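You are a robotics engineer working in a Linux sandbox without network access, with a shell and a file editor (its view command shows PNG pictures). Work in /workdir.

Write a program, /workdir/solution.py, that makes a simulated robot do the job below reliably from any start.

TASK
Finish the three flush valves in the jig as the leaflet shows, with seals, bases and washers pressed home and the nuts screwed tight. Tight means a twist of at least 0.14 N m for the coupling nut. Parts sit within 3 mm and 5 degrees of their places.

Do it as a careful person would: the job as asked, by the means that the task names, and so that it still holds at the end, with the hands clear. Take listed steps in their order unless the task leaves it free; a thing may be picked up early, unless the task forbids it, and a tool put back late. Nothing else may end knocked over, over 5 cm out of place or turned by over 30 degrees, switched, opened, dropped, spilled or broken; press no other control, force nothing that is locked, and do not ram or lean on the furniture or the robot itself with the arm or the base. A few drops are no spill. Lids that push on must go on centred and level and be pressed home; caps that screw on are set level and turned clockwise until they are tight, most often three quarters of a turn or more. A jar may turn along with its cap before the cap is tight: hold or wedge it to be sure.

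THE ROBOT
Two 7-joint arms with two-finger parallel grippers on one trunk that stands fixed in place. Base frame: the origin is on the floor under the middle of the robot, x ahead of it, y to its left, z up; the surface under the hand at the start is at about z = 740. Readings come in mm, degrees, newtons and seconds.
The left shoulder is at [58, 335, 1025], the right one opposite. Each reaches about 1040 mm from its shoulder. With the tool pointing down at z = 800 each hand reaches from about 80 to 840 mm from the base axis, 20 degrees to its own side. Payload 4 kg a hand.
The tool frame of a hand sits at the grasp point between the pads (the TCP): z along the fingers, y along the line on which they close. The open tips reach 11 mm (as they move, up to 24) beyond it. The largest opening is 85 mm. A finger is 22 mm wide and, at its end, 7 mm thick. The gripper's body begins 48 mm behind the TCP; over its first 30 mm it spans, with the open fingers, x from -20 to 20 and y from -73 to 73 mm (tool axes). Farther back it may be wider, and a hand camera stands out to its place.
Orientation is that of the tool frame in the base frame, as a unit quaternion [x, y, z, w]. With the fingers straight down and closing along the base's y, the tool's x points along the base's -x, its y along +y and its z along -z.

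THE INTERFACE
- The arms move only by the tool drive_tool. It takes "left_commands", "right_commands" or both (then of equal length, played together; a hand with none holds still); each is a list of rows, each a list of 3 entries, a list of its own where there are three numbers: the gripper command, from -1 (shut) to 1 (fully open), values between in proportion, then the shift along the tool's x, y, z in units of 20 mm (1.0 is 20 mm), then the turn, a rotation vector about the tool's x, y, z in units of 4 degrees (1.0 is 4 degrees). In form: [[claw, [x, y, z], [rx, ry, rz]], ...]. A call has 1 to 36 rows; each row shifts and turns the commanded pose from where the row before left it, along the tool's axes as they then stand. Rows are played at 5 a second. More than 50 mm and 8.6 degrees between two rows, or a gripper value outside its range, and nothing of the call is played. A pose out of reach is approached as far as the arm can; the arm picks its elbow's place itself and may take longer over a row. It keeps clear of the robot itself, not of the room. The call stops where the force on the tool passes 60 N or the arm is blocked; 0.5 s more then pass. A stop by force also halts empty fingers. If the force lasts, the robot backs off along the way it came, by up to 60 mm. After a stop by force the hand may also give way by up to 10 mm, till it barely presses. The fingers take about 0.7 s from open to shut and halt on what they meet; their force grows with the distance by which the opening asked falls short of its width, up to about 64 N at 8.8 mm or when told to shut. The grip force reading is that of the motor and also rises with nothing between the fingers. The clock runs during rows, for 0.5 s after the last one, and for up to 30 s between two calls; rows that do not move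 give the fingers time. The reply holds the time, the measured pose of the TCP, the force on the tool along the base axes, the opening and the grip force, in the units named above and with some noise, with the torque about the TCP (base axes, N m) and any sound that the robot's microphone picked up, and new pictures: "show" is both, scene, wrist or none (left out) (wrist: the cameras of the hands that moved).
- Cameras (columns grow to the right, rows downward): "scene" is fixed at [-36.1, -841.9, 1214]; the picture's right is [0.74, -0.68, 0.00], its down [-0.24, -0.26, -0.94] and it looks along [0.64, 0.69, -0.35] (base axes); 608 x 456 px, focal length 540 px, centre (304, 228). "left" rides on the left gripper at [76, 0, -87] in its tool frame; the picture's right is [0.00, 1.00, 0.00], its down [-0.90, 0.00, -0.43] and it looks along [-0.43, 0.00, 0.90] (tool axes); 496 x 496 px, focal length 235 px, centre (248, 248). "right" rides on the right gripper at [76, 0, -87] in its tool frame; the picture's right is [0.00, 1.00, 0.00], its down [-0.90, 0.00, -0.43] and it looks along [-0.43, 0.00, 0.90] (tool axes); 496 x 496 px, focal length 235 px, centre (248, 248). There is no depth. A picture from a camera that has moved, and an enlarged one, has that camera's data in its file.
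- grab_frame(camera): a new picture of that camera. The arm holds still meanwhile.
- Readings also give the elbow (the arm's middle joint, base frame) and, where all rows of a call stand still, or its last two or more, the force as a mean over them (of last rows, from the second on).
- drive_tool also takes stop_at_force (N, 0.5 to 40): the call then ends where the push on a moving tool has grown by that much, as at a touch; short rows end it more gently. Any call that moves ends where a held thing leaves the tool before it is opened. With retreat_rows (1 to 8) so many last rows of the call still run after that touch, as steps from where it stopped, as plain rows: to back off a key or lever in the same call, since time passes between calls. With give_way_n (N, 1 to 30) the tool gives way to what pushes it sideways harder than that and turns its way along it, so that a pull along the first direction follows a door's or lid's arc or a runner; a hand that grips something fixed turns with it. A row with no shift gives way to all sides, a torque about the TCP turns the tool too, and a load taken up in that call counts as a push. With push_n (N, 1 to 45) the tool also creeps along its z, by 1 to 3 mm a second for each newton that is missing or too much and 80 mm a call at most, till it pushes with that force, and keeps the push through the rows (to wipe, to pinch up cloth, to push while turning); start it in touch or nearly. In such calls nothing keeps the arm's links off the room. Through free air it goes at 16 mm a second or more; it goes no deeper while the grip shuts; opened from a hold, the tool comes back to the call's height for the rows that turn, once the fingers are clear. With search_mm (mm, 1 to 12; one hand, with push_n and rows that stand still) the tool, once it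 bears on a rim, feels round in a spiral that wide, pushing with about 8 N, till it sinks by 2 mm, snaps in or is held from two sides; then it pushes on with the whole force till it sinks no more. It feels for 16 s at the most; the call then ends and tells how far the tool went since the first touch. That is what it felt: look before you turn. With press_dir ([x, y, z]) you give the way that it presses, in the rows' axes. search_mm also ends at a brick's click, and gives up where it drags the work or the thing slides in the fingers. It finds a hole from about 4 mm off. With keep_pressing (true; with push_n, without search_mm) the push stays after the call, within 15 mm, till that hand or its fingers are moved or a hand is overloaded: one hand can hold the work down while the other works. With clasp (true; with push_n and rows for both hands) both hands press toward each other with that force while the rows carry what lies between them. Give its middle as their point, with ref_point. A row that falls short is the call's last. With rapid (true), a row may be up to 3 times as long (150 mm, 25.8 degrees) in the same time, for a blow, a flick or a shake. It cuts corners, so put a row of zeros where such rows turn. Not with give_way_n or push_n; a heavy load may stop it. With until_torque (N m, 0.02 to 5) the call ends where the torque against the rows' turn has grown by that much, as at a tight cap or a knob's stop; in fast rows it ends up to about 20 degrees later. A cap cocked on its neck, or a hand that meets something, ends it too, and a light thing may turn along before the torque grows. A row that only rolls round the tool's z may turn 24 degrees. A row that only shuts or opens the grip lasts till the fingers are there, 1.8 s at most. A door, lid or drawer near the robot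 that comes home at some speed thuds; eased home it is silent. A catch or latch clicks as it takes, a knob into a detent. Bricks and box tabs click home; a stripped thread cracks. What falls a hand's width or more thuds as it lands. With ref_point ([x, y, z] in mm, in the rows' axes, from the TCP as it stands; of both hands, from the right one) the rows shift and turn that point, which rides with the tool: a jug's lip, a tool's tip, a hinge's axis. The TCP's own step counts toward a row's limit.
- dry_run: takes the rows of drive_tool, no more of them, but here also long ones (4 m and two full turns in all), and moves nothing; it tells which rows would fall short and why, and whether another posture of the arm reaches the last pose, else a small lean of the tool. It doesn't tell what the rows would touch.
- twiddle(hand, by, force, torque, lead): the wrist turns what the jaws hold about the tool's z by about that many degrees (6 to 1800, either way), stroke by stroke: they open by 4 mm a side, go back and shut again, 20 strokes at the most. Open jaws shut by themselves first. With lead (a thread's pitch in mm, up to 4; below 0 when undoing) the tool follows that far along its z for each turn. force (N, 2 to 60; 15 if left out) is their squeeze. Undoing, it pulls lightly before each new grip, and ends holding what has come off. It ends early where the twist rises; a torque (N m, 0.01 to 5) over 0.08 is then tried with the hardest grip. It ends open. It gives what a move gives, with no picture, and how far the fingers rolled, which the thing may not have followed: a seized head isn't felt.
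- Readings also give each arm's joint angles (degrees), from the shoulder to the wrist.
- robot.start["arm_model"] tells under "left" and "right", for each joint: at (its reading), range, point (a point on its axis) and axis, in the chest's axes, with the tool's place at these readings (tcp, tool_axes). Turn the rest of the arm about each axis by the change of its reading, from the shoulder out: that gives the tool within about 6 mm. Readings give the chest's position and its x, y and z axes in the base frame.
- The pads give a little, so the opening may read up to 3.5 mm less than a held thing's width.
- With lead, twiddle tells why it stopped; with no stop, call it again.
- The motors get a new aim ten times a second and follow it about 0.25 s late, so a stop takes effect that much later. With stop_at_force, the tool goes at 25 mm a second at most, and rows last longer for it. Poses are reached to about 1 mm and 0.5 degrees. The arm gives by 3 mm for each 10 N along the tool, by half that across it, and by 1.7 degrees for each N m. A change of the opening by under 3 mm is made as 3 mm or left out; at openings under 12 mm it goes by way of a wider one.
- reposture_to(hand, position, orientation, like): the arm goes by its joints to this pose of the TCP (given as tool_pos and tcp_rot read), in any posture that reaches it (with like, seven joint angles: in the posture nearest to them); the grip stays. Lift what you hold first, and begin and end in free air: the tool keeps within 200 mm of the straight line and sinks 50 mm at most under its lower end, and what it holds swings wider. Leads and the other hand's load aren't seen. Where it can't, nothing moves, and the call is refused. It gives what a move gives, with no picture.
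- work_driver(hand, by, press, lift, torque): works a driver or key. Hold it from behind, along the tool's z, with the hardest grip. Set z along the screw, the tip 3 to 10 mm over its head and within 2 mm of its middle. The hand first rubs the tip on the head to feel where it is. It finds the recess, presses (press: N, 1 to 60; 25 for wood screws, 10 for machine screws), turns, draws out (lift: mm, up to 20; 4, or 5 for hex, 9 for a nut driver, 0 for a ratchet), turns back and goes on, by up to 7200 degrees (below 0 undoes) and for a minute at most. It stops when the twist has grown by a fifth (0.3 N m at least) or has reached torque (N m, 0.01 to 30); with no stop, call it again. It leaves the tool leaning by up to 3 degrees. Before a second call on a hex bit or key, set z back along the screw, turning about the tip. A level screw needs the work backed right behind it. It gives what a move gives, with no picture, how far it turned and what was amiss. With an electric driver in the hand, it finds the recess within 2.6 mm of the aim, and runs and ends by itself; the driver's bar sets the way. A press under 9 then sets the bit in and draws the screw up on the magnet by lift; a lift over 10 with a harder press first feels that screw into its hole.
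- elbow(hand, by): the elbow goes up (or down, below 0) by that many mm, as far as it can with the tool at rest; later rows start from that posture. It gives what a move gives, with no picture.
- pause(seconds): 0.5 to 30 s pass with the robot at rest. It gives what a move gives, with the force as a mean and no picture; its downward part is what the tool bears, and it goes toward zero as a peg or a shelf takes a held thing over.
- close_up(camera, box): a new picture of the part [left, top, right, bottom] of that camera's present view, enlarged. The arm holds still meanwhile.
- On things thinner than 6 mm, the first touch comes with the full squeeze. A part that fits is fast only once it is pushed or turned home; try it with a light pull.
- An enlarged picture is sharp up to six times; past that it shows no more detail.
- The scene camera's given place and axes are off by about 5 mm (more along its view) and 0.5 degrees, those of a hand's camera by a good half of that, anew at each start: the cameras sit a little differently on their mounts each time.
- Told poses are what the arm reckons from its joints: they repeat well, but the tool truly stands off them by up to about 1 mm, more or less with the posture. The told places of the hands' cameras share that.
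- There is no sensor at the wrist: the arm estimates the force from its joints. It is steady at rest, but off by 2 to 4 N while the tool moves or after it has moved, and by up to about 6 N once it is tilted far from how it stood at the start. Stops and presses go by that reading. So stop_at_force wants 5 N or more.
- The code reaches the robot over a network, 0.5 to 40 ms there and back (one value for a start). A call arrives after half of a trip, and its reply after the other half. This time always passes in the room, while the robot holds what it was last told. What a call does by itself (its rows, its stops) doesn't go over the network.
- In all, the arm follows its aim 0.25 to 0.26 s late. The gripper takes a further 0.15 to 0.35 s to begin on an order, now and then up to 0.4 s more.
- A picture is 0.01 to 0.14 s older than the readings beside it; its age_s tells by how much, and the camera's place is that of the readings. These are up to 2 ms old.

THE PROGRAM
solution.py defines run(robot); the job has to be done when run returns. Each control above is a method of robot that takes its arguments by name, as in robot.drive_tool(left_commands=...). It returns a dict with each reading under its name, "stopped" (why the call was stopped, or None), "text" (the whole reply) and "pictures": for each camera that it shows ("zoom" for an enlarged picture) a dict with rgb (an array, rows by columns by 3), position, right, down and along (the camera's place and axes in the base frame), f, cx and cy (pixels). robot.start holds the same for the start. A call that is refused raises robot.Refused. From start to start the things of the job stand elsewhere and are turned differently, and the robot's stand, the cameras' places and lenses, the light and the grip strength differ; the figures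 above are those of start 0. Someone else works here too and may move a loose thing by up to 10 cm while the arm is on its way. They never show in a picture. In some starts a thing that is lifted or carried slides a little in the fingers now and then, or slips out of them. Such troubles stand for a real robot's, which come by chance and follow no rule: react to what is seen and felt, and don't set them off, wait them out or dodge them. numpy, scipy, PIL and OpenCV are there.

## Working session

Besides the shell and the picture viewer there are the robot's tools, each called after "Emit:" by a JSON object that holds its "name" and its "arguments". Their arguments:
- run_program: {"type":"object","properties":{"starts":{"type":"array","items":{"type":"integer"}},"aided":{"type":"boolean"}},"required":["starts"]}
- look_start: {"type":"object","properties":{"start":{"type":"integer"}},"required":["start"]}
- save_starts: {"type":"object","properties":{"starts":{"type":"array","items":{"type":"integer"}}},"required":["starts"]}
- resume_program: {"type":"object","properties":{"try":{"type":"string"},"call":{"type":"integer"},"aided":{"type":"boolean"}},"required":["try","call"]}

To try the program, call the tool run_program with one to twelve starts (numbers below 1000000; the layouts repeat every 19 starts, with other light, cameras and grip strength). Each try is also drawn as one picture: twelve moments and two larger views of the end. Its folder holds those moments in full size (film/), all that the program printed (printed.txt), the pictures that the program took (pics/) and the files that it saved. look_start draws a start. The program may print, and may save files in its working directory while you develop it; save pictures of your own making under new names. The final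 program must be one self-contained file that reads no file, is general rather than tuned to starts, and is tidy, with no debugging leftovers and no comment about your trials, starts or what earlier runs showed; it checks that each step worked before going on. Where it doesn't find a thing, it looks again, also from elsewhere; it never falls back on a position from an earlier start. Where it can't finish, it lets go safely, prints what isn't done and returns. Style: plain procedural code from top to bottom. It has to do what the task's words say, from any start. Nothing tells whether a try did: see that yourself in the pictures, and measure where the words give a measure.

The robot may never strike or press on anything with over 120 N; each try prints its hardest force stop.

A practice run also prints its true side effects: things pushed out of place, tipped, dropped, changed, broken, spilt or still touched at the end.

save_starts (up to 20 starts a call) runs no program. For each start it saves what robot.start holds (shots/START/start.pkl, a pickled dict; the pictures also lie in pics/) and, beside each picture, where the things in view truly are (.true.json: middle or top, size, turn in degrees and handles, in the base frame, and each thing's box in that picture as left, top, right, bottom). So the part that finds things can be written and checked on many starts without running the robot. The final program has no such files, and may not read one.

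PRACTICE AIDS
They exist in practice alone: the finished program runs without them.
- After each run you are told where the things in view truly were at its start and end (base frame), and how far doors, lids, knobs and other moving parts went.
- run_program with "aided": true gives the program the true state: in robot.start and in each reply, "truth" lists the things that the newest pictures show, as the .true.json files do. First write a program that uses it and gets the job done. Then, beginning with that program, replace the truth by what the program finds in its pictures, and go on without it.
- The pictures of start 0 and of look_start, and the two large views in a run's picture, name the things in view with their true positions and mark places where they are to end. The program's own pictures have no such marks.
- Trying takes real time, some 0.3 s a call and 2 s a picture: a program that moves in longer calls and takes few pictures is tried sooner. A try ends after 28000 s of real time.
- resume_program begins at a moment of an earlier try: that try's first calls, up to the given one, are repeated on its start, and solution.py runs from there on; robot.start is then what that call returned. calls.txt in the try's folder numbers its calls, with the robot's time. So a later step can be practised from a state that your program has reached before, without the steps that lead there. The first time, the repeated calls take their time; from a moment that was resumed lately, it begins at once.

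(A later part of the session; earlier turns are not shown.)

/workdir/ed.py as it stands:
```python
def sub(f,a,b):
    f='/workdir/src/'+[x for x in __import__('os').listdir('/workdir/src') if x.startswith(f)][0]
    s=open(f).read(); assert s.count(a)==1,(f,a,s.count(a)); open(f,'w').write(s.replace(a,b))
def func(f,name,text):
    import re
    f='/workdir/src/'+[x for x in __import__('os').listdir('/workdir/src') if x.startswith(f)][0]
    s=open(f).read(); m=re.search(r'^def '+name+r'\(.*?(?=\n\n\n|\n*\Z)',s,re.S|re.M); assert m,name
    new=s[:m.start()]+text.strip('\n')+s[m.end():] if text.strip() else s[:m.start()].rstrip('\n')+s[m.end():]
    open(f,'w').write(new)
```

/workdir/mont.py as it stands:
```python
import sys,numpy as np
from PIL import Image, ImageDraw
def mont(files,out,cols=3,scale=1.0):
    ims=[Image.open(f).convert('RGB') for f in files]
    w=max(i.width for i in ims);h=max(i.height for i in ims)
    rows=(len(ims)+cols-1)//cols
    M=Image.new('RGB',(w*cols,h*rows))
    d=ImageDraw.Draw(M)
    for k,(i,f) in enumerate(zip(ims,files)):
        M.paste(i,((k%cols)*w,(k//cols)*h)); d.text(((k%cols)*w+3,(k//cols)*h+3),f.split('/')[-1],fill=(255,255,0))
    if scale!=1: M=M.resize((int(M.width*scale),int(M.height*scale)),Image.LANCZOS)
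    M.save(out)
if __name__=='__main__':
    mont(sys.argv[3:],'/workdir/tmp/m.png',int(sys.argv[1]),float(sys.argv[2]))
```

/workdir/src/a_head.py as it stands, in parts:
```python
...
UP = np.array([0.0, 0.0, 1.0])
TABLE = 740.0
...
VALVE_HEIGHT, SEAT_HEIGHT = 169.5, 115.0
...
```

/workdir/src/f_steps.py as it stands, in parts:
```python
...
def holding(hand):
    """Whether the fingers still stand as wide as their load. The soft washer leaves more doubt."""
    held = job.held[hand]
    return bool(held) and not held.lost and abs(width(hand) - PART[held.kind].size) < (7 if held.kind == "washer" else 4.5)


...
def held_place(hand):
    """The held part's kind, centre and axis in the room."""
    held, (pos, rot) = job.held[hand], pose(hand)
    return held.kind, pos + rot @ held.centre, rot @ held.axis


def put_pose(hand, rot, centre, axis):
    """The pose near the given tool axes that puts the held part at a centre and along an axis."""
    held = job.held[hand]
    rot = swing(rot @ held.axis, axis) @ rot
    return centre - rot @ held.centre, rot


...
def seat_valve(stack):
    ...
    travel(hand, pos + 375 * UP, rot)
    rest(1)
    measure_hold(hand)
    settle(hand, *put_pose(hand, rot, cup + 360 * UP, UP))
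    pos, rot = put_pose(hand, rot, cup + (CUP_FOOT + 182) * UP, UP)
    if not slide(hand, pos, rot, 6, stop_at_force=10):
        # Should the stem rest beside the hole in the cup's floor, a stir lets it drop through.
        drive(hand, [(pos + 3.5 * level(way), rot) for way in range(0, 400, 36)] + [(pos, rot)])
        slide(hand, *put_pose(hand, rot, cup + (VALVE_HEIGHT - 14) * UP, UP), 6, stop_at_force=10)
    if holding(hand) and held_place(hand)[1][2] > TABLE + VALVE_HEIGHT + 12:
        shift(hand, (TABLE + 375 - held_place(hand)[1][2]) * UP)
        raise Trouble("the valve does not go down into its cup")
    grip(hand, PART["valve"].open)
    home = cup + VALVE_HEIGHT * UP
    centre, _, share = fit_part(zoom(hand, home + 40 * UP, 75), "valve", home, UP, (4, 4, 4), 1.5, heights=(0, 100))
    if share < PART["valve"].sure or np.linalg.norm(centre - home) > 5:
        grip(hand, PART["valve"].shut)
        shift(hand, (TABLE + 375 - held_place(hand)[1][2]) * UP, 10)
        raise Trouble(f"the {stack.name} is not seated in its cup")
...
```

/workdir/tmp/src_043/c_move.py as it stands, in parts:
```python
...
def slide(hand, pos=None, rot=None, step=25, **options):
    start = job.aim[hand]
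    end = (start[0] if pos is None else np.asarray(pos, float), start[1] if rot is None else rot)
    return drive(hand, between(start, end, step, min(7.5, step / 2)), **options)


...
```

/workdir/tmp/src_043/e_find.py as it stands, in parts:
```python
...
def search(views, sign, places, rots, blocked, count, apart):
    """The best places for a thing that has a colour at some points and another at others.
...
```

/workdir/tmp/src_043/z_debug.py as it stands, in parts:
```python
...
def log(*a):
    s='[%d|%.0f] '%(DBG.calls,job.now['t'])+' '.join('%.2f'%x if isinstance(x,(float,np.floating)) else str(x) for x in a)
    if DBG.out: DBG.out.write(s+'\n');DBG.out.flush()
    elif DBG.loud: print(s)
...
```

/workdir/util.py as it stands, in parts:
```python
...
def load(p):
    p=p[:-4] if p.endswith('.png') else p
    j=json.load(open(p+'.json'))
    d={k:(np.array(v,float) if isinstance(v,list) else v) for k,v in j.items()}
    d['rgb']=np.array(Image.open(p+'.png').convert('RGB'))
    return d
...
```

```bash
cd /workdir; for f in runs/04[23]*/log.txt runs/039*/log.txt; do grep -A1 "grip 85 l" $f | grep "fit valve" | head -20 | awk '{print}' ; done > tmp/a.txt; python3 - <<'E'
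import re,glob
L=[]
for f in glob.glob('/workdir/runs/04[23]*/log.txt'):
    ls=open(f).read().split('\n')
    for i,l in enumerate(ls):
        if 'fit valve' in l and 'grip 85 l' in ls[i-1] and 'loop' not in ls[i+1]:
            m=re.search(r'moved \[(.*?)\].*share (\S+)',l);import numpy as np
            L.append((float(m[2]),round(np.linalg.norm([float(x) for x in m[1].split()]),1),f.split('/')[-2],l.split()[-1]))
L.sort();print(len(L),L[:8],[x[0] for x in L[::6]],max(x[1] for x in L))
E
cat src/d_see.py
```

```text
60 [(0.65, np.float64(1.1), '043_start109', 'o16'), (0.65, np.float64(1.3), '043_start108', 'o2'), (0.66, np.float64(1.2), '043_start108', 'o8'), (0.67, np.float64(1.3), '043_start108', 'o14'), (0.67, np.float64(1.8), '043_start109', 'o8'), (0.68, np.float64(1.6), '043_start100', 'o14'), (0.68, np.float64(1.7), '043_start100', 'o8'), (0.69, np.float64(0.3), '043_start104', 'o2')] [0.65, 0.68, 0.71, 0.71, 0.72, 0.72, 0.74, 0.74, 0.75, 0.76] 1.9

# ---------------------------------------------------------------- pictures and outlines

def view_of(hand, picture):
    """A picture with its camera's place, corrected for how the camera sits on its mount."""
    axes = np.column_stack([picture[k] for k in ("right", "down", "along")])
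    place, tilt = job.mount[hand]
    rgb = np.asarray(picture["rgb"], np.float32)
    return SimpleNamespace(hand=hand, eye=picture["position"] + axes @ place, axes=axes @ tilt, f=picture["f"],
                           centre=np.array([picture["cx"], picture["cy"]]), rgb=rgb,
                           tone=cv2.GaussianBlur(16 * np.sqrt(rgb), (0, 0), 0.8), tool=pose(hand), opening=width(hand))


def project(view, points):
    d = (np.asarray(points, float) - view.eye) @ view.axes
    return view.centre + view.f * d[..., :2] / np.maximum(d[..., 2:], 1e-3)


def sample(image, pixels):
    """Image values at pixel positions of any shape."""
    flat = (pixels.reshape(-1, 2) - 0.5).astype(np.float32)
    padded = np.resize(flat, (-(-len(flat) // 1024), 1024, 2))
    values = cv2.remap(image, padded[..., 0], padded[..., 1], cv2.INTER_LINEAR, borderMode=cv2.BORDER_REPLICATE)
    return values.reshape((-1,) + image.shape[2:])[:len(flat)].reshape(pixels.shape[:-1] + image.shape[2:])


def in_picture(view, pixels):
    return ((pixels > 3) & (pixels < np.array(view.rgb.shape[1::-1]) - 3)).all(-1)


def snap(hand):
    return view_of(hand, job.robot.grab_frame(camera=hand)["pictures"][hand])


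def zoom(hand, point, radius):
    """An enlarged picture of a ball in the room."""
    pos, rot = pose(hand)
    full = job.robot.start["pictures"][hand]
    d = (rot.T @ (point - pos) - CAMERA_PLACE) @ CAMERA_AXES - job.mount[hand][0]
    size = full["rgb"].shape[0]
    half = np.clip(full["f"] * radius / max(d[2], 1) * np.linalg.norm(d) / max(d[2], 1), size / 12, size / 2)
    u, v = np.clip([full["cx"], full["cy"]] + full["f"] * d[:2] / max(d[2], 1), half, size - half)
    reply = job.robot.close_up(camera=hand, box=[int(u - half), int(v - half), int(u + half), int(v + half)])
    return view_of(hand, reply["pictures"]["zoom"])


def line(a, b, count=12):
    """Points and tangents along a straight edge."""
    a, b = np.asarray(a, float), np.asarray(b, float)
    return a + np.linspace(0.05, 0.95, count)[:, None] * (b - a), np.tile(unit(b - a), (count, 1))


def arc(centre, radius, start=0, end=360, count=36):
    t = np.radians(np.linspace(start, end, count, endpoint=False))
    ring = np.column_stack([np.cos(t), np.sin(t), 0 * t])
    return centre + radius * ring, np.cross(UP, ring)


def joined(edges):
    return np.vstack([e[0] for e in edges]), np.vstack([e[1] for e in edges])


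def hidden_by(kind, centre, axis, points, eye, shrink=0.5):
    """Which of the points a round part hides from the eye."""
    profile = np.array(PROFILE[kind], float)
    low = profile[:, 1].min() - 4
    body = np.zeros((int(4 * (np.ptp(profile[:, 1]) + 8)), int(4 * (profile[:, 0].max() + 4))), np.uint8)
    cv2.fillPoly(body, [np.round(4 * (profile - [0, low])).astype(np.int32)], 1)
    kernel = np.ones((1 + int(8 * abs(shrink)),) * 2, np.uint8)
    body = cv2.erode(body, kernel) if shrink > 0 else cv2.dilate(body, kernel)
    frame = axes_about(axis)
    points, eye = (points - centre) @ frame, (eye - centre) @ frame
    rays = points[:, None] + unit(eye - points)[:, None] * np.arange(2.0, 200)[:, None]
    rows = np.clip(4 * (rays[..., 2] - low) + 0.5, 0, body.shape[0] - 1).astype(int)
    columns = np.clip(4 * np.hypot(rays[..., 0], rays[..., 1]) + 0.5, 0, body.shape[1] - 1).astype(int)
    return body[rows, columns].any(1)


def hidden_by_hand(view, points):
    pos, rot = view.tool
    balls = hand_balls(view.opening)
    balls = balls[balls[:, 2] > -90]
    centres, rays = pos + balls[:, :3] @ rot.T - view.eye, points - view.eye
    depth = np.linalg.norm(rays, axis=1)
    along = unit(rays) @ centres.T
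    off = np.sqrt(np.maximum((centres ** 2).sum(1) - along ** 2, 0))
    return ((off < balls[:, 3] + 3) & (along < depth[:, None]) & (along > 0)).any(1)


def contour(kind, centre, axis, eye, step=2.0, creases=True):
    """Points and tangents of the edges that a round part shows to the eye."""
    profile, frame = np.array(PROFILE[kind], float), axes_about(axis)
    sides = np.roll(profile, -1, 0) - profile
    normals = unit(sides[:, ::-1] * [1, -1])
    x, y, height = (eye - centre) @ frame
    out, toward = np.hypot(x, y) + 1e-6, np.arctan2(y, x)
    edges = []
    for i, (r, h) in enumerate(profile):
        if r > 0:
            points, tangents = arc([0, 0, h], r, count=max(12, int(6.3 * r / step)))
            lit = [n[0] * (points[:, :2] @ [x, y] / r - r) + n[1] * (height - h) > 0 for n in (normals[i - 1], normals[i])]
            seen = (lit[0] != lit[1]) | (lit[0] & lit[1] & (creases and normals[i - 1] @ normals[i] < 0.3))
            edges.append((points[seen], tangents[seen]))
        if abs(normals[i, 0]) > 0.05 and 2 * r + sides[i, 0] > 0:
            grazing = (r - normals[i, 1] * (height - h) / normals[i, 0]) / out
            for t in toward + np.array([1, -1]) * np.arccos(grazing) if abs(grazing) < 1 else ():
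                a, b = ([q * np.cos(t), q * np.sin(t), z] for q, z in (profile[i], profile[i] + sides[i]))
                edges.append(line(a, b, max(1, int(np.linalg.norm(sides[i]) / step))))
    points, tangents = joined(edges)
    points, tangents = centre + points @ frame.T, tangents @ frame.T
    seen = ~hidden_by(kind, centre, axis, points, eye)
    return points[seen], tangents[seen]


def edge_profiles(view, points, tangents, offsets):
    """How strong an edge lies at each offset (pixels) across each model edge."""
    at = project(view, points)
    along = unit(project(view, points + 0.1 * tangents) - at)
    across = along[:, ::-1] * [1, -1]
    steps = np.r_[offsets[0] - 0.5, offsets, offsets[-1] + 0.5]
    grid = at[:, None] + across[:, None] * steps[:, None]
    tones = sum(sample(view.tone, grid + k * along[:, None]) for k in (-1.5, 0, 1.5)) / 3
    return at, across, np.linalg.norm(tones[:, 2:] - tones[:, :-2], axis=2) * in_picture(view, at)[:, None]


def match_edges(view, points, tangents, reach):
    """For each model point the nearby edge in the picture: its place, normal and weight."""
    offsets = np.arange(-reach - 0.5, reach + 0.51, 0.5)
    at, across, strength = edge_profiles(view, points, tangents, offsets)
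    peaks = (strength[:, 1:-1] >= strength[:, :-2]) & (strength[:, 1:-1] >= strength[:, 2:])
    merit = np.sqrt(strength[:, 1:-1]) * np.exp(-0.5 * (offsets[1:-1] / reach) ** 2) * peaks
    k, rows = merit.argmax(1) + 1, np.arange(len(points))
    a, b, c = (strength[rows, k + j] for j in (-1, 0, 1))
    found = offsets[k] + 0.5 * np.clip(0.5 * (a - c) / np.minimum(a - 2 * b + c, -1e-6), -1, 1)
    return at + across * found[:, None], across, np.clip((b - 2) / 10, 0, 1) * (merit.max(1) > 0)


def edge_merits(view, points, tangents, shifts):
    """For each of the given shifts of a model, how well it lays the model on the picture's edges."""
    jumps = project(view, points + shifts[:, None]) - project(view, points)
    reach = np.ceil(np.linalg.norm(jumps, axis=2).max()) + 2
    _, across, strength = edge_profiles(view, points, tangents, np.arange(-reach, reach + 0.1, 0.5))
    strength = cv2.GaussianBlur(np.sqrt(np.clip(strength - 1.5, 0, 25)).astype(np.float32), (0, 1), 2.5)
    return strength[np.arange(len(points)), np.round(2 * ((jumps * across).sum(2) + reach)).astype(int)].mean(1)


def fit_edges(views, models, moved, spread, reaches, start=None):
    """Fits parameters x so that moved(x, points) lies on the edges in all views.

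    spread is how far each parameter is expected to be from zero. Returns x and the share of
    the model that found its edge."""
    x = np.zeros(len(spread)) if start is None else np.array(start, float)
    for reach in reaches:
        matches = [match_edges(v, moved(x, p), moved(x, p + t) - moved(x, p), reach) for v, (p, t) in zip(views, models)]
        weights = np.concatenate([m[2] for m in matches])

        def misses(y):
            return np.concatenate([((project(v, moved(y, p)) - at) * across).sum(1)
                                   for v, (p, _), (at, across, _) in zip(views, models, matches)])

        for _ in range(3):
            trust = weights / np.sqrt(1 + (misses(x) / max(reach / 4, 0.6)) ** 2)
            x = least_squares(lambda y: np.r_[misses(y) * trust, 2 * y / spread], x, method="lm", max_nfev=30).x
    return x, float(np.mean((abs(misses(x)) < 1.5) & (weights > 0.15)))


def grid(*extents):
    """All points of a grid, given as (half size, step) for each axis."""
    ticks = [np.arange(-int(half / step), int(half / step) + 1) * step for half, step in extents]
    return np.stack(np.meshgrid(*ticks, indexing="ij"), -1).reshape(-1, len(extents)).astype(float)


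def fit_part(view, kind, centre, axis, slack=(4, 4, 2), lean=2.0, covers=(), heights=(-1000, 1000),
             frame=np.eye(3), tip=0, squash=0.0, tries=5):
    """Refines the place of a round part: (centre, axis, share of its outline that was found).

    slack is how far off it may be along the axes of frame, tip how far it may be tipped about the
    frame's y and lean how far otherwise. squash is by what share it is narrower along that y, covers
    are parts that may hide it, heights is the stretch of it that counts, and tries the number of
    first guesses that are followed up."""
    def visible(centre, axis):
        points, tangents = contour(kind, centre, axis, view.eye)
        points -= squash * np.outer((points - centre) @ frame[:, 1], frame[:, 1])
        height = (points - centre) @ axis
        keep = in_picture(view, project(view, points)) & (height >= heights[0]) & (height <= heights[1])
        keep &= ~hidden_by_hand(view, points)
        for cover in covers:
            keep &= ~hidden_by(*cover, points, view.eye, -1.0)
        return points[keep], tangents[keep]

    def refine(centre, axis):
        def moved(x, points):
            spin = Rotation.from_rotvec(np.radians(axes_about(axis)[:, :2] @ x[3:])).as_matrix()
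            return middle + (points - middle) @ spin.T + frame @ x[:3]

        for reaches in ((7, 5), (4, 3, 2.5)):
            model = visible(centre, axis)
            if len(model[0]) < 20:
                return centre, axis, 0.0
            middle = centre + axis * np.mean((model[0] - centre) @ axis)
            x, share = fit_edges([view], [model], moved, np.r_[np.clip(slack / 2, 0.02, 4), lean, lean], reaches)
            centre, axis = moved(x, centre), unit(moved(x, centre + axis) - moved(x, centre))
        return centre, axis, share

    centre, axis, slack = np.array(centre, float), unit(axis), np.array(slack, float)
    points, _ = visible(centre, axis)
    if len(points) < 20:
        return centre, axis, 0.0
    height = np.mean((points - centre) @ axis)
    pivot, tips = centre + height * axis, grid((tip, 2.0))[:, 0]
    shifts = grid(*[(s, np.clip(s / 7, 0.6, 1.2)) for s in slack]) @ frame.T
    axes = [turn(frame[:, 1], degrees) @ axis for degrees in tips]
    merits = np.array([edge_merits(view, *visible(pivot - height * one, one), shifts) for one in axes])
    merits -= merits.max() * (0.002 * np.linalg.norm(shifts, axis=1) + 0.003 * abs(tips)[:, None])
    fits = []
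    for _ in range(tries):
        i, j = np.unravel_index(merits.argmax(), merits.shape)
        fits.append(refine(pivot + shifts[j] - height * axes[i], axes[i]))
        merits[np.hypot(np.linalg.norm(shifts - shifts[j], axis=1), 0.3 * (tips - tips[i])[:, None]) < 3] = -1
        if fits[-1][2] > 0.88 or merits.max() < 0:
            break
    return max(fits, key=lambda fit: fit[2] - 0.005 * angle(fit[1], axis))


def calibrate(hand, picture):
    """Finds how the camera sits on its mount from the outline of the open gripper."""
    job.mount[hand] = np.zeros(3), np.eye(3)
    view = view_of(hand, picture)
    view.eye, view.axes = np.zeros(3), np.eye(3)
    points, tangents = joined([line(np.multiply(e[:3], side), np.multiply(e[3:], side), 10)
                               for e in GRIPPER_EDGES for side in ([1, 1, 1], [1, -1, 1])])
    model = (points - CAMERA_PLACE) @ CAMERA_AXES, tangents @ CAMERA_AXES

    def moved(x, p):
        return (p - x[:3]) @ Rotation.from_rotvec(np.radians(x[3:])).as_matrix()

    shifts = grid((5.6, 0.7), (5.6, 0.7), (11, 1.0))
    start = -shifts[edge_merits(view, *model, shifts).argmax()]
    x, share = fit_edges([view], [model], moved, np.array([10, 10, 20, 1.2, 1.2, 1.2]), (6, 4, 3, 2), np.r_[start, 0, 0, 0])
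    if share > 0.6:
        job.mount[hand] = x[:3], Rotation.from_rotvec(np.radians(x[3:])).as_matrix()
    return share > 0.6
```

```bash
cd /workdir; cat src/e_find.py
```

```text
# ---------------------------------------------------------------- finding things

def table_colour(view):
    """The blue and the brightness that the table has for this camera."""
    rgb = cv2.blur(view.rgb, (5, 5))[:280].reshape(-1, 3)
    blue = np.log((rgb[:, 2] + 8) / (rgb[:, 0] + 8))
    table = blue > np.percentile(blue, 90) - 0.2
    return np.median(blue[table]), np.median(rgb[table].mean(1))


def colour_map(view, colour):
    """How surely each pixel has the colour, from 0 to 1."""
    red, green, blue = np.log(cv2.GaussianBlur(view.rgb, (0, 0), 0.7) + 8).transpose(2, 0, 1)
    table_blue, table_light = job.table_colour[view.hand]
    blueness, light = (blue - red - table_blue) / 0.43 + 1, view.rgb.mean(2) / table_light
    ramps = {"table": [4 * blueness - 1.8, 5 * light - 1.5], "orange": [6 * (red - green) - 1.8],
             "white": [2.2 - 3.5 * abs(blueness), 2.5 * light - 2], "black": [4 - 5 * light, 2.5 - 2.5 * blueness]}
    return np.clip(ramps[colour], 0, 1).prod(0).astype(np.float32)


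def corners(solid):
    middle, rot, half = solid
    if len(half) == 3:
        return middle + ((grid((1, 1), (1, 1), (1, 1)) * half) @ rot.T)
    return middle + np.vstack([arc([0, 0, z], half[0], count=16)[0] for z in (-half[1], half[1])]) @ rot.T


def open_map(view, names):
    """Where neither the hand nor any of the named things blocks the view: 1 there and 0 elsewhere."""
    free = np.zeros(view.rgb.shape[:2], np.float32)
    free[2:-2, 2:-2] = 1
    if "walls" in names:
        pixels = np.dstack(np.meshgrid(*[np.arange(n) + 0.5 for n in free.shape[::-1]]))
        rays = np.dstack([(pixels - view.centre) / view.f, free * 0 + 1]) @ view.axes.T
        ground = view.eye[:2] + rays[..., :2] * (TABLE - view.eye[2]) / np.minimum(rays[..., 2:], -1e-3)
        free *= ((ground > job.table[0] - 25) & (ground < job.table[1])).all(2)
    pos, rot = view.tool
    for ball in hand_balls(view.opening):
        middle = pos + rot @ ball[:3]
        ring = arc(np.zeros(3), ball[3] + 3, count=12)[0] @ axes_about(middle - view.eye).T
        if ball[2] > -90:
            cv2.fillConvexPoly(free, np.clip(project(view, middle + ring), -9000, 9000).astype(np.int32), 0)
    for solid in [solid for name in names if name != "walls" for solid in job.solids.get(name, ())]:
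        points = corners(solid)
        points = points[(points - view.eye) @ view.axes[:, 2] > 20]
        if len(points) > 2:
            cv2.fillConvexPoly(free, cv2.convexHull(project(view, points).astype(np.int32)), 0)
    return free


def search(views, sign, places, rots, blocked, count, apart):
    """The best places for a thing that has a colour at some points and another at others.

    Returns up to count of (score, place, rotation), no two of them nearer than apart."""
    colour, inside, outside = sign
    maps = [np.dstack([free * colour_map(view, colour), free]) for view in views for free in [open_map(view, blocked)]]

    def share(points, unseen):
        sums = sum(sample(image, np.clip(project(view, points), -9, 9000)) for view, image in zip(views, maps))
        return ((sums[..., 0] + 0.05 * unseen) / (sums[..., 1] + 0.05)).mean(1)

    found = []
    for rot in rots:
        rough = share(places[:, None] + inside[::len(inside) // 7] @ rot.T, 0.3)
        likely = places[np.argsort(-rough)[:max(400, len(places) // 8)]]
        scores = share(likely[:, None] + inside @ rot.T, 0.3) - 0.8 * share(likely[:, None] + outside @ rot.T, 0.4)
        found += [(scores[i], likely[i], rot) for i in np.argsort(-scores)[:200]]
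    chosen = []
    for one in sorted(found, key=lambda one: -one[0]):
        if len(chosen) < count and all(np.linalg.norm(one[1] - place) > apart for _, place, _ in chosen):
            chosen.append(one)
    return chosen


def table_places(step, height):
    low, high = job.table
    return grid(*[((high[i] - low[i]) / 2, step) for i in (0, 1)], (0, 1)) + np.r_[(low + high) / 2, TABLE + height]


def find_table(views):
    """The table's extent, and the walls that stand along its far and left edges."""
    places = grid((600, 10), (1000, 10), (0, 1)) + [750, 0, TABLE]
    seen = np.max([sample(open_map(v, ()) * colour_map(v, "table"), np.clip(project(v, places), -9, 9000)) for v in views], 0)
    blue = places[seen > 0.6]
    if len(blue) < 3000:
        raise Trouble("the table is not in sight")
    spans = [[value for value, count in zip(*np.unique(blue[:, i], return_counts=True)) if count > 22] for i in (0, 1)]
    job.table = np.array([min(span) for span in spans]) - 5, np.array([max(span) for span in spans]) + 5
    far, left = job.table[1]
    job.solids["walls"] = [box(np.zeros(3), np.eye(3), (far, -2000, 0), (3000, 2000, 3000)),
                           box(np.zeros(3), np.eye(3), (-1000, left, 0), (3000, 2000, 3000))]


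def fit_flat(views, edges, place, rot, reaches, slack=0):
    """Refines the place and the turn of something that stands on the table, given its edges."""
    def moved(x, points):
        return place + np.r_[x[:2], 0] + points @ (turn(UP, x[2]) @ rot).T

    pairs = []
    for view in views:
        seen = sample(open_map(view, ()), np.clip(project(view, moved(np.zeros(3), edges[0])), -9, 9000)) > 0.9
        pairs += [(view, (edges[0][seen], edges[1][seen]))] * int(seen.sum() > 10)
    if not pairs:
        return place, rot, 0.0
    view, (points, tangents) = max(pairs, key=lambda pair: len(pair[1][0]))
    shifts, yaws = grid((slack, 1), (slack, 1), (0, 1)), grid((slack / 4, 0.75))[:, 0]
    merits = np.array([edge_merits(view, moved([0, 0, yaw], points), tangents @ rot.T, shifts) for yaw in yaws])
    i, j = np.unravel_index(merits.argmax(), merits.shape)
    x, share = fit_edges(*zip(*pairs), moved, np.array([15, 15, 5.0]), reaches, np.r_[shifts[j, :2], yaws[i]])
    return place + np.r_[x[:2], 0], turn(UP, x[2]) @ rot, share


def fit_jig(views, place, rot, sure):
    """The cups' places as these views show them, and the jig's axes."""
    middles = [np.array([0, k * CUP_PITCH, 0]) for k in (-1, 0, 1)]
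    edges = [arc(m + CUP_TOP * UP, CUP_RADIUS, -130, 135, 40) for m in middles]
    edges += [arc(m + (CUP_FOOT + 1) * UP, CUP_HOLE, -120, 130, 24) for m in middles]
    edges += [line((44, y, CUP_TOP + 1), (54.2, y, CUP_TOP + 1), 5) for y in (-133.4, 133.4)]
    edges += [line((54.2, -133, CUP_TOP + 1), (54.2, 133, CUP_TOP + 1), 24), line((-60, -130, 8), (-60, 130, 8), 24)]
    place, rot, share = fit_flat(views, joined(edges), place, rot, (3, 2, 1.5), 14)
    note("jigfit", place, bearing(rot[:, 0]), share)
    if share < sure:
        raise Trouble("the jig cannot be made out")
    return [place + rot @ m for m in middles], rot


def find_jig(views):
    inside = np.vstack([arc([0, k * CUP_PITCH, z], r, -115, 130, 8)[0] for k in (-1, 0, 1) for r, z in ((40, CUP_TOP), (34, 125))])
    outside = np.vstack([line((x, -130, z), (x, 130, z), 16)[0] for x, z in ((50, CUP_TOP), (-55, 10), (-60, CUP_TOP), (70, CUP_TOP))])
    (_, place, rot), = search(views, ("black", inside, outside), table_places(8, 0),
                              [turn(UP, yaw) for yaw in (0, -6, 6, -12, 12)], ("walls",), 1, 0)
    cups, rot = fit_jig(views, place, rot, 0.35)
    job.front = bearing(-rot[:, 0])
    for stack, cup in zip(job.stacks, cups):
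        stack.cup, stack.centre, stack.axis = {hand: cup for hand in HANDS}, cup + VALVE_HEIGHT * UP, UP
    job.solids["jig"] = [box(cups[1], rot, (-61, -158, 0), (75, 158, 11)), box(cups[1], rot, (43, -135, 0), (56, 135, CUP_TOP))]
    job.solids["cups"] = [rod(cup + CUP_FOOT * UP, cup + CUP_TOP * UP, CUP_RADIUS) for cup in cups]


def find_leaflet(views):
    """The leaflet stands on a foot and leans back by 30 degrees."""
    sheet = turn([0, 1, 0], 30)
    inside = np.vstack([line((0, -200, z), (0, 200, z), 12)[0] for z in (10, 50, 140, 270)]) @ sheet.T
    outside = np.vstack([line((0, -210, -15), (0, 210, -15), 24)[0]] + [line((0, y, 0), (0, y, 150), 8)[0] for y in (-225, 225)])
    (score, place, rot), = search(views, ("white", inside, outside @ sheet.T), table_places(12, 5),
                                  [turn(UP, yaw) for yaw in range(-30, 31, 5)], ("walls", "jig", "cups"), 1, 0)
    points, tangents = joined([line((0, -210, 0), (0, 210, 0), 40)] + [line((0, y, 0), (0, y, 297), 24) for y in (-210, 210)])
    place, rot, share = fit_flat(views, (points @ sheet.T, tangents @ sheet.T), place, rot, (8, 6, 4, 2))
    if score < 0.25 or share < 0.3:
        raise Trouble("the leaflet is not in sight")
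    job.solids["leaflet"] = [box(place, rot @ sheet, (-2, -213, 0), (30, 213, 302)), box(place, rot, (0, -213, -5), (185, 213, 10))]


def candidates(views, kind, places, count, blocked, tip=0):
    """Where parts of a kind seem to lie, tipped over by so much: (score, centre, axis), best first."""
    colour, *sides = LOOKS[kind]
    rot = turn([0, 1, 0], tip)
    inside, outside = (np.vstack([arc([0, 0, h], r, 7 * h, 7 * h + 360, 11)[0] for r, h in rings]) @ rot.T for rings in sides)
    if tip % 180:
        outside = np.array([(h * rot[0, 2] + x, side * r, h * rot[2, 2]) for r, h in sides[1] for side in (-1, 1) for x in (-6, 6)])
    turns = [turn(UP, yaw) for yaw in range(0, 360 if tip % 180 else 1, 9)]
    found = search(views, (colour, inside, outside), places, turns, blocked, count, 50)
    return [(score, place, spin @ rot[:, 2]) for score, place, spin in found]


def fit_loop(view, centre, axis, toward, span):
    """The direction in which a valve's loop stands off its stem, looked for within span of toward."""
    def outline(degrees):
        out = unit(turn(axis, degrees) @ (toward - axis * (toward @ axis)))
        bars = [line(*[centre + r * out + h * axis for r, h in ends], 14) for ends in zip(LOOP, LOOP[1:])]
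        return out, joined(bars)[0]

    light, free = cv2.GaussianBlur(view.rgb.mean(2), (0, 0), 1.0), open_map(view, ())
    rings = arc(np.zeros(3), 1, count=8)[0][:4] @ view.axes.T
    guesses = []
    for degrees in grid((span, 1.0))[:, 0]:
        out, points = outline(degrees)
        on, *beside = (sample(light, project(view, points[:, None] + side * 4.0 * rings)) for side in (0, 1, -1))
        ridge = np.clip(np.minimum(on - beside[0], on - beside[1]).max(1) / (on[:, 0] + 10), 0, 0.25)
        guesses.append((4 * np.mean(ridge * sample(free, project(view, points))), out))
    best = max(merit for merit, _ in guesses)
    return unit(sum(out for merit, out in guesses if merit >= 0.9 * best)), best


# ---------------------------------------------------------------- keeping track of the parts

def note_solids():
    """Enters the loose parts and the valves in the jig as things to keep clear of."""
    job.solids = {name: solids for name, solids in job.solids.items() if name in ("walls", "jig", "cups", "leaflet", "rails")}
    for number, part in enumerate(job.loose):
        part.name = f"{part.kind} {number}"
        job.solids[part.name] = part_solids(part.kind, part.centre, part.axis)
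    for stack in job.stacks:
        job.solids[stack.name] = [solid for kind in stack.parts for solid in part_solids(*placed(stack, kind))]


def placed(stack, kind):
    return kind, stack.centre + PART[kind].home * stack.axis, stack.axis


def missing(kind):
    """How many parts of a kind are neither in the jig nor in a hand."""
    return 3 - sum(kind in stack.parts for stack in job.stacks) - sum(bool(held) and held.kind == kind for held in job.held.values())


def in_sight(view, part, blocked):
    points = part_balls(part.kind, part.centre, part.axis)[:, :3]
    return sample(open_map(view, blocked), np.clip(project(view, points), -9, 9000)).mean()


def sightings(views, kind, near, blocked):
    """The loose parts of a kind that these views show, the surest first. Thin parts may have come off their board."""
    spec, seen = PART[kind], []
    for laid in (spec.laid, 0) if spec.thin else (spec.laid,):
        places = table_places(8 if kind == "valve" else 4, laid)
        places = places if near is None else places[np.linalg.norm(places - near, axis=1) < 260]
        for score, centre, axis in candidates(views, kind, places, 5, blocked, spec.tip):
            part = SimpleNamespace(kind=kind, centre=centre, axis=axis)
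            view = max(views, key=lambda v: in_sight(v, part, blocked) - np.linalg.norm(v.eye - centre) / 1500)
            if score > 0.45 and in_sight(view, part, blocked) > 0.6:
                part.centre, tilted, share = fit_part(view, kind, centre, axis, (6, 6, 0.1), 3 if spec.tip else 0.1, tries=2)
                part.axis = turn(UP, bearing(tilted) - bearing(axis)) @ axis
                seen += [(score + share + 0.1 * (laid == spec.laid), part)] * (share > spec.sure + 0.12)
    return [part for _, part in sorted(seen, key=lambda pair: -pair[0])]


def take_stock(views, near=None):
    """Brings the list of loose parts up to date with these views, all over the table or round one place."""
    fixed = ["walls", "jig", "cups", "leaflet"] + [stack.name for stack in job.stacks]
    for kind in ("valve", "base", "nut", "seal", "washer"):
        blocked = fixed + [part.name for part in job.loose if part.kind != kind and part.kind in ("valve", "base") and kind != "valve"]
        unseen = [part for part in job.loose if part.kind == kind and (
            max(in_sight(view, part, blocked) for view in views) < 0.95 or near is not None and np.linalg.norm(part.centre - near) > 240)]
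        found = []
        for part in sightings(views, kind, near, blocked) + unseen if missing(kind) else ():
            if all(np.linalg.norm(part.centre - one.centre) > 45 for one in found):
                found.append(part)
        job.loose = [part for part in job.loose if part.kind != kind] + found[:missing(kind)]
        note_solids()


def find_rails():
    """The washers lie in a row, each on two rails that run along the row."""
    spots = job.spots = np.array([part.centre for part in job.loose if part.kind == "washer"])
    job.rails = turn(UP, bearing(np.linalg.svd(spots - spots.mean(0))[2][0]) if len(spots) > 1 else 90)
    job.solids["rails"] = [box(spot, job.rails, (-42, -19, -10), (42, 19, 0)) for spot in spots]


def viewpoint(hand, point, distances, headings, leans, skip=()):
    """The best pose from which the hand's camera has a free sight of a point. The first of each choice is preferred."""
    sight = CAMERA_AXES @ unit([0, -0.15, 1])
    options = [(d, h, lean) for d in distances for h in headings for lean in leans]
    poses = [(point - aim(h, lean) @ (CAMERA_PLACE + d * sight), aim(h, lean)) for d, h, lean in options]
    merits = rate(hand, poses, outline_balls(hand), gap=30)
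    merits -= abs(np.array(options) - options[0]) @ [0.03, 0.08, 0.15]
    rays = np.array([point - np.linspace(45, d, 16)[:, None] * (aim(h, lean) @ sight) for d, h, lean in options])
    for name, solids in {**job.solids, "arm": arm_solids(other(hand))}.items():
        for solid in () if name in skip else solids:
            merits -= np.clip(15 - distance(solid, rays.reshape(-1, 3)).reshape(len(rays), -1).min(1), 0, 30)
    if merits.max() < -95:
        raise Trouble(f"the {hand} hand finds no place to look from")
    return poses[merits.argmax()]


def around(middle, reach, step):
    """Values about a middle one. The first is the middle itself at a step's first try, and another one at each further try."""
    values = sorted(middle + grid((reach, step))[:, 0], key=lambda value: abs(value - middle))
    return np.roll(values, -3 * job.tries)


def park(hand):
    side = 1 if hand == "left" else -1
    if np.linalg.norm(pose(hand)[0] - [430, 440 * side, 1100]) > 5:
        travel(hand, np.array([430, 440 * side, 1100]), aim(0, 18))


def survey():
    """Pictures of the whole table from both hands, taken from other places each time."""
    aside, views = np.array([30, -70, -15]) * (0, 1, -1)[job.surveys % 3], []
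    job.surveys += 1
    for hand, pos, rot in (("left", (430, 440, 1100), aim(0, 18)), ("right", (430, -440, 1100), aim(0, 18)),
                           ("left", (590, 130, 1140), aim(-20, 25)), ("right", (660, -200, 1140), aim(15, 25))):
        if not job.held[hand]:
            travel(hand, pos + aside, rot)
            rest()
            views.append(snap(hand))
            if pos[1] == 130:
                park(hand)
    return views
```

```bash
cd /workdir; python3 - <<'E'
from ed import *
sub('f_','''        slide(hand, *put_pose(hand, rot, cup + (VALVE_HEIGHT - 14) * UP, UP), 6, stop_at_force=10)
    if holding(hand) and held_place(hand)[1][2] > TABLE + VALVE_HEIGHT + 12:
''','''        for _ in range(2):
            if held_place(hand)[1][2] > TABLE + VALVE_HEIGHT + 8:
                slide(hand, *put_pose(hand, rot, cup + (VALVE_HEIGHT - 14) * UP, UP), 6, stop_at_force=10)
    if holding(hand) and held_place(hand)[1][2] > TABLE + VALVE_HEIGHT + 35:
''')
E
cat holds.py; python3 holds.py 043 | cut -c1-200; python3 holds.py 038 | cut -c1-200; python3 holds.py 036 | cut -c1-200
```

```text
import re,sys,glob,numpy as np
for d in sorted(glob.glob(f'runs/{sys.argv[1]}_*'),key=lambda p:int(p.split('start')[1])):
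    L=open(d+'/log.txt').read().split('\n');out=[]
    for i,l in enumerate(L):
        if re.search(r'\] hold \[',l):
            j=i-1
            m=re.search(r'fit (hanging valve|\w+) .*moved \[(.*?)\] axis \[(.*?)\] share (\S+).*?(tilt (\d+))?( yaw|$)',L[j])
            if not m: continue
            mv=np.array(m[2].split(),float);ax=np.array(m[3].split(),float)
            if np.linalg.norm(mv)>3.3 or np.linalg.norm(ax)>5 or (m[6] and int(m[6])>2): out.append('%s@%s %s ax%.0f t%s'%(m[1][-6:],l[1:l.index('|')],np.round(mv).astype(int),np.linalg.norm(ax),m[6]))
    print(d[5:],'; '.join(out))
043_start100 
043_start101 washer@399 [-3 -1  4] ax1 tNone
043_start102 
043_start103 nut@486 [0 2 5] ax0 tNone
043_start104 
043_start105 
043_start106 
043_start107 washer@360 [-3 -2  3] ax0 tNone; nut@498 [ 0 -1  4] ax2 tNone
043_start108 
043_start109 
043_start110 
043_start111 
038_start13 
038_start16 
038_start17 
038_start18 washer@395 [-1  0 -5] ax0 t0; nut@592 [-1  1 -1] ax2 t5
038_start19 
038_start23 
038_start25 seal@187 [2 1 0] ax3 t3; seal@222 [1 0 0] ax4 t4
038_start27 seal@152 [1 0 0] ax2 t3; seal@185 [2 0 0] ax3 t3
038_start28 
038_start40 base@329 [ 0  0 -3] ax0 t0
038_start41 washer@424 [-2 -2  2] ax1 t1
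038_start42 seal@188 [0 1 0] ax3 t3
036_start1 
036_start2 nut@605 [ 0 -1 -4] ax2 t0
036_start3 seal@198 [-1  0  0] ax2 t3; base@332 [ 0 -2 -6] ax0 t1; washer@408 [ 1 -2 -6] ax4 t2; washer@419 [1 1 4] ax18 t17; nut@604 [-1 -3 10] ax5 t5
036_start4 
036_start5  valve@86 [-1 -3  0] ax4 t4; seal@192 [ 2 -1  0] ax3 t3; seal@222 [2 0 0] ax2 t3; nut@486 [-4 -5 -5] ax23 t1
036_start7 
036_start8  valve@87 [-1  0  3] ax4 t3
036_start10 nut@548 [0 1 1] ax5 t3
036_start11 
036_start12  valve@87 [-1 -3  0] ax4 t3; base@257 [ 0 -1 -8] ax0 t0; washer@371 [-1  0  5] ax5 t5
036_start14 base@325 [-2 -2 -5] ax1 t1; washer@446 [ 0  0 -7] ax4 t1; nut@497 [0 0 6] ax2 t3
036_start15 
```

```bash
cd /workdir; cat > wp.py <<'E'
import re,sys,glob,numpy as np
for d in sorted(sum([glob.glob(f'runs/{a}_*') for a in sys.argv[1:]],[])):
    L=open(d+'/log.txt').read().split('\n');out=[]
    for i,l in enumerate(L):
        m=re.search(r'grip 56 r \[(.*?)\] hd (\S+) ln (\S+) .* w (\S+) ff (\S+)',l)
        if m:
            z=float(m[1].split()[2]);fit=[x for x in L[max(i-6,0):i] if 'fit washer' in x]
            c=np.array(re.search(r'washer \[(.*?)\]',fit[-1])[1].split(),float)
            res='?'
            for x in L[i+1:i+14]:
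                if 'TROUBLE' in x: res='LOST';break
                h=re.search(r'\] hold \[(.*?)\] lean (\S+) roll (\S+)',x)
                if h: res='x%.0f z%.0f'%tuple(np.array(h[1].split(),float)[[0,2]]);break
            w2=[re.search(r' w (\S+) ff (\S+)',x) for x in L[i+1:i+5] if 'travel r' in x]
            out.append('hd%s ln%s dz%.1f w%.1f/%.1f>%s %s'%(m[2],m[3],z-c[2],float(m[4]),float(m[5]),w2[0][1][:4] if w2 else '',res))
    print(d[5:].replace('_start','.'),' | '.join(out))
E
python3 wp.py 043 039
```

```text
039.28 
043.100 hd77 ln25 dz17.9 w62.5/23.9>64.0 x-5 z13 | hd77 ln25 dz17.7 w62.5/19.8>64.0 x-5 z12 | hd77 ln25 dz18.0 w64.0/34.9>64.0 x-5 z13
043.101 hd-91 ln25 dz18.2 w61.2/17.7>63.9 x-6 z13 | hd-90 ln25 dz18.1 w63.9/51.3>63.2 x-6 z9 | hd-90 ln25 dz17.8 w63.2/49.3>63.9 x-5 z13
043.102 hd89 ln25 dz17.6 w64.0/44.5>64.0 x-4 z13 | hd90 ln25 dz18.7 w57.1/2.0>57.1 x-6 z15 | hd90 ln25 dz18.5 w57.1/1.8>57.1 x-5 z15
043.103 hd94 ln25 dz17.7 w62.8/30.2>64.0 x-6 z13 | hd94 ln25 dz17.8 w62.4/25.9>64.0 x-6 z13 | hd95 ln25 dz17.4 w62.4/24.3>64.0 x-5 z13
043.104 hd-89 ln25 dz18.3 w62.9/24.6>63.9 x-7 z13 | hd-88 ln25 dz18.2 w61.5/18.1>63.9 x-7 z12 | hd92 ln25 dz18.3 w57.1/1.6>56.8 x-5 z15
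043.105 hd-92 ln25 dz18.5 w64.0/41.8>64.0 x-6 z13 | hd-92 ln25 dz18.2 w62.6/30.7>64.0 x-6 z13 | hd88 ln25 dz17.9 w64.0/41.8>64.0 x-6 z13
043.106 hd93 ln25 dz17.7 w63.4/22.3>64.1 x-6 z13 | hd93 ln25 dz18.0 w63.7/24.5>64.1 x-6 z13 | hd92 ln25 dz17.7 w62.6/20.8>64.1 x-6 z13
043.107 hd-86 ln25 dz17.5 w60.9/11.5>63.6 x-7 z10 | hd94 ln25 dz18.3 w62.8/23.3>64.0 x-6 z12 | hd93 ln25 dz17.3 w61.9/17.1>64.0 x-6 z13
043.108 hd91 ln25 dz18.6 w57.1/1.5>56.0 LOST | hd91 ln25 dz17.6 w63.2/34.8>63.5 x-4 z12 | hd-89 ln25 dz17.8 w62.9/36.8>63.5 x-7 z11 | hd91 ln25 dz18.4 w56.8/1.5>56.8 x-5 z16
043.109 hd-93 ln25 dz18.0 w62.4/17.8>64.0 x-6 z13 | hd87 ln25 dz19.0 w57.3/1.2>56.9 LOST | hd87 ln25 dz17.2 w63.6/34.9>64.0 x-6 z12 | hd-101 ln25 dz18.1 w58.1/0.9>57.3 LOST | hd87 ln25 dz17.4 w63.2/29.0>64.0 x-5 z13
043.110 hd93 ln25 dz18.4 w57.1/1.4>56.8 LOST | hd92 ln25 dz17.5 w64.1/33.7>64.1 x-6 z13 | hd-88 ln25 dz17.4 w64.1/36.4>64.1 x-5 z12 | hd92 ln25 dz17.7 w63.3/25.3>64.1 x-6 z13
043.111 
```

```bash
cd /workdir; python3 wp.py 036 037 038 040 041 042 | tr '|' '\n' | grep -o "hd[-0-9]* ln[0-9]* dz.*" | python3 -c "
import sys,re
R=[]
for l in sys.stdin:
    m=re.match(r'hd(\S+) ln(\S+) dz(\S+) w(\S+)/(\S+)>(\S*) (.*)',l)
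    R.append((int(m[1]),int(m[2]),float(m[3]),float(m[4]),float(m[5]),m[7].strip()))
for name,sel in (('along',lambda h:abs(abs(h)-90)<20),('other',lambda h:abs(abs(h)-90)>=20)):
    print(name)
    for lo,hi in ((0,16.5),(16.5,17),(17,17.5),(17.5,18),(18,18.5),(18.5,19),(19,30)):
        S=[r for r in R if sel(r[0]) and lo<=r[2]<hi]
        print(lo,hi,len(S),'firm',sum(r[4]>8 for r in S),'lost soft',sum(r[5]=='LOST' and r[4]<=8 for r in S),'lost firm',sum(r[5]=='LOST' and r[4]>8 for r in S))
"; ls runs/043_start108/o05[5-9]* runs/043_start108/o06[0-3]*; ls runs/043_start102/*washer* | head -20
```

```text
along
0 16.5 0 firm 0 lost soft 0 lost firm 0
16.5 17 0 firm 0 lost soft 0 lost firm 0
17 17.5 7 firm 3 lost soft 0 lost firm 1
17.5 18 22 firm 12 lost soft 0 lost firm 4
18 18.5 21 firm 3 lost soft 1 lost firm 0
18.5 19 11 firm 0 lost soft 4 lost firm 0
19 30 3 firm 1 lost soft 1 lost firm 0
other
0 16.5 0 firm 0 lost soft 0 lost firm 0
16.5 17 0 firm 0 lost soft 0 lost firm 0
17 17.5 0 firm 0 lost soft 0 lost firm 0
17.5 18 0 firm 0 lost soft 0 lost firm 0
18 18.5 0 firm 0 lost soft 0 lost firm 0
18.5 19 0 firm 0 lost soft 0 lost firm 0
19 30 2 firm 0 lost soft 0 lost firm 0
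runs/043_start108/o055_c335_washer.jpg
runs/043_start108/o056_c346_washer.jpg
runs/043_start108/o057_c346_washer.jpg
runs/043_start108/o058_c346_washer.jpg
runs/043_start108/o059_c356_washer.jpg
runs/043_start108/o060_c368_washer.jpg
runs/043_start108/o061_c369_base.jpg
runs/043_start108/o062_c369_base.jpg
runs/043_start108/o063_c369_base.jpg
runs/043_start102/o060_c344_washer.jpg
runs/043_start102/o061_c354_washer.jpg
runs/043_start102/o065_c364_washer.jpg
runs/043_start102/o066_c376_washer.jpg
runs/043_start102/o067_c384_washer.jpg
runs/043_start102/o068_c395_washer.jpg
runs/043_start102/o072_c405_washer.jpg
runs/043_start102/o073_c420_washer.jpg
runs/043_start102/o074_c428_washer.jpg
runs/043_start102/o075_c438_washer.jpg
runs/043_start102/o079_c449_washer.jpg
runs/043_start102/o080_c465_washer.jpg
```

```bash
cd /workdir; python3 - <<'E'
import json,glob
f=sorted(glob.glob('shots/0/pics/*right*.true.json'))[0]
d=json.load(open(f))
for x in (d if isinstance(d,list) else d.get('things',d)):
    if any(k in x['name'] for k in('board','washer','seal')): print({k:v for k,v in x.items() if k!='box'})
E
python3 mont.py 3 1 runs/043_start108/o055_c335_washer.jpg runs/043_start108/o060_c368_washer.jpg runs/043_start102/o068_c395_washer.jpg
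```

```text
{'name': 'unsealed flush valve', 'centre': [599.0, 535.0, 776.0], 'size': [78.0, 78.0, 118.0], 'yaw': -91.0, 'tilt': 86, 'foot_top_z': [719.0, 833.0]}
{'name': 'unsealed flush valve', 'centre': [611.0, 424.0, 776.0], 'size': [78.0, 78.0, 118.0], 'yaw': -88.0, 'tilt': 86, 'foot_top_z': [719.0, 833.0]}
{'name': 'unsealed flush valve', 'centre': [623.0, 313.0, 776.0], 'size': [78.0, 78.0, 118.0], 'yaw': -85.0, 'tilt': 86, 'foot_top_z': [719.0, 833.0]}
{'name': 'orange seal', 'centre': [432.0, -150.0, 761.0], 'size': [58.0, 58.0, 4.0], 'yaw': -91.0, 'tilt': 0, 'foot_top_z': [759.0, 762.0]}
{'name': 'rubber washer', 'centre': [522.0, -152.0, 759.0], 'size': [64.0, 64.0, 6.0], 'yaw': -91.0, 'tilt': 0, 'foot_top_z': [756.0, 762.0]}
{'name': 'orange seal', 'centre': [430.0, -258.0, 761.0], 'size': [58.0, 58.0, 4.0], 'yaw': -91.0, 'tilt': 0, 'foot_top_z': [759.0, 762.0]}
{'name': 'rubber washer', 'centre': [520.0, -260.0, 759.0], 'size': [64.0, 64.0, 6.0], 'yaw': -91.0, 'tilt': 0, 'foot_top_z': [756.0, 762.0]}
{'name': 'orange seal', 'centre': [427.0, -366.0, 761.0], 'size': [58.0, 58.0, 4.0], 'yaw': -91.0, 'tilt': 0, 'foot_top_z': [759.0, 762.0]}
{'name': 'rubber washer', 'centre': [517.0, -368.0, 759.0], 'size': [64.0, 64.0, 6.0], 'yaw': -91.0, 'tilt': 0, 'foot_top_z': [756.0, 762.0]}
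{'name': 'unsealed valve stem', 'centre': [611.0, 312.0, 775.0], 'moves': 'slides', 'axis': [1.0, 0.05, 0.06], 'now': -0.0, 'shut_open': [0.0, -32.0]}
```

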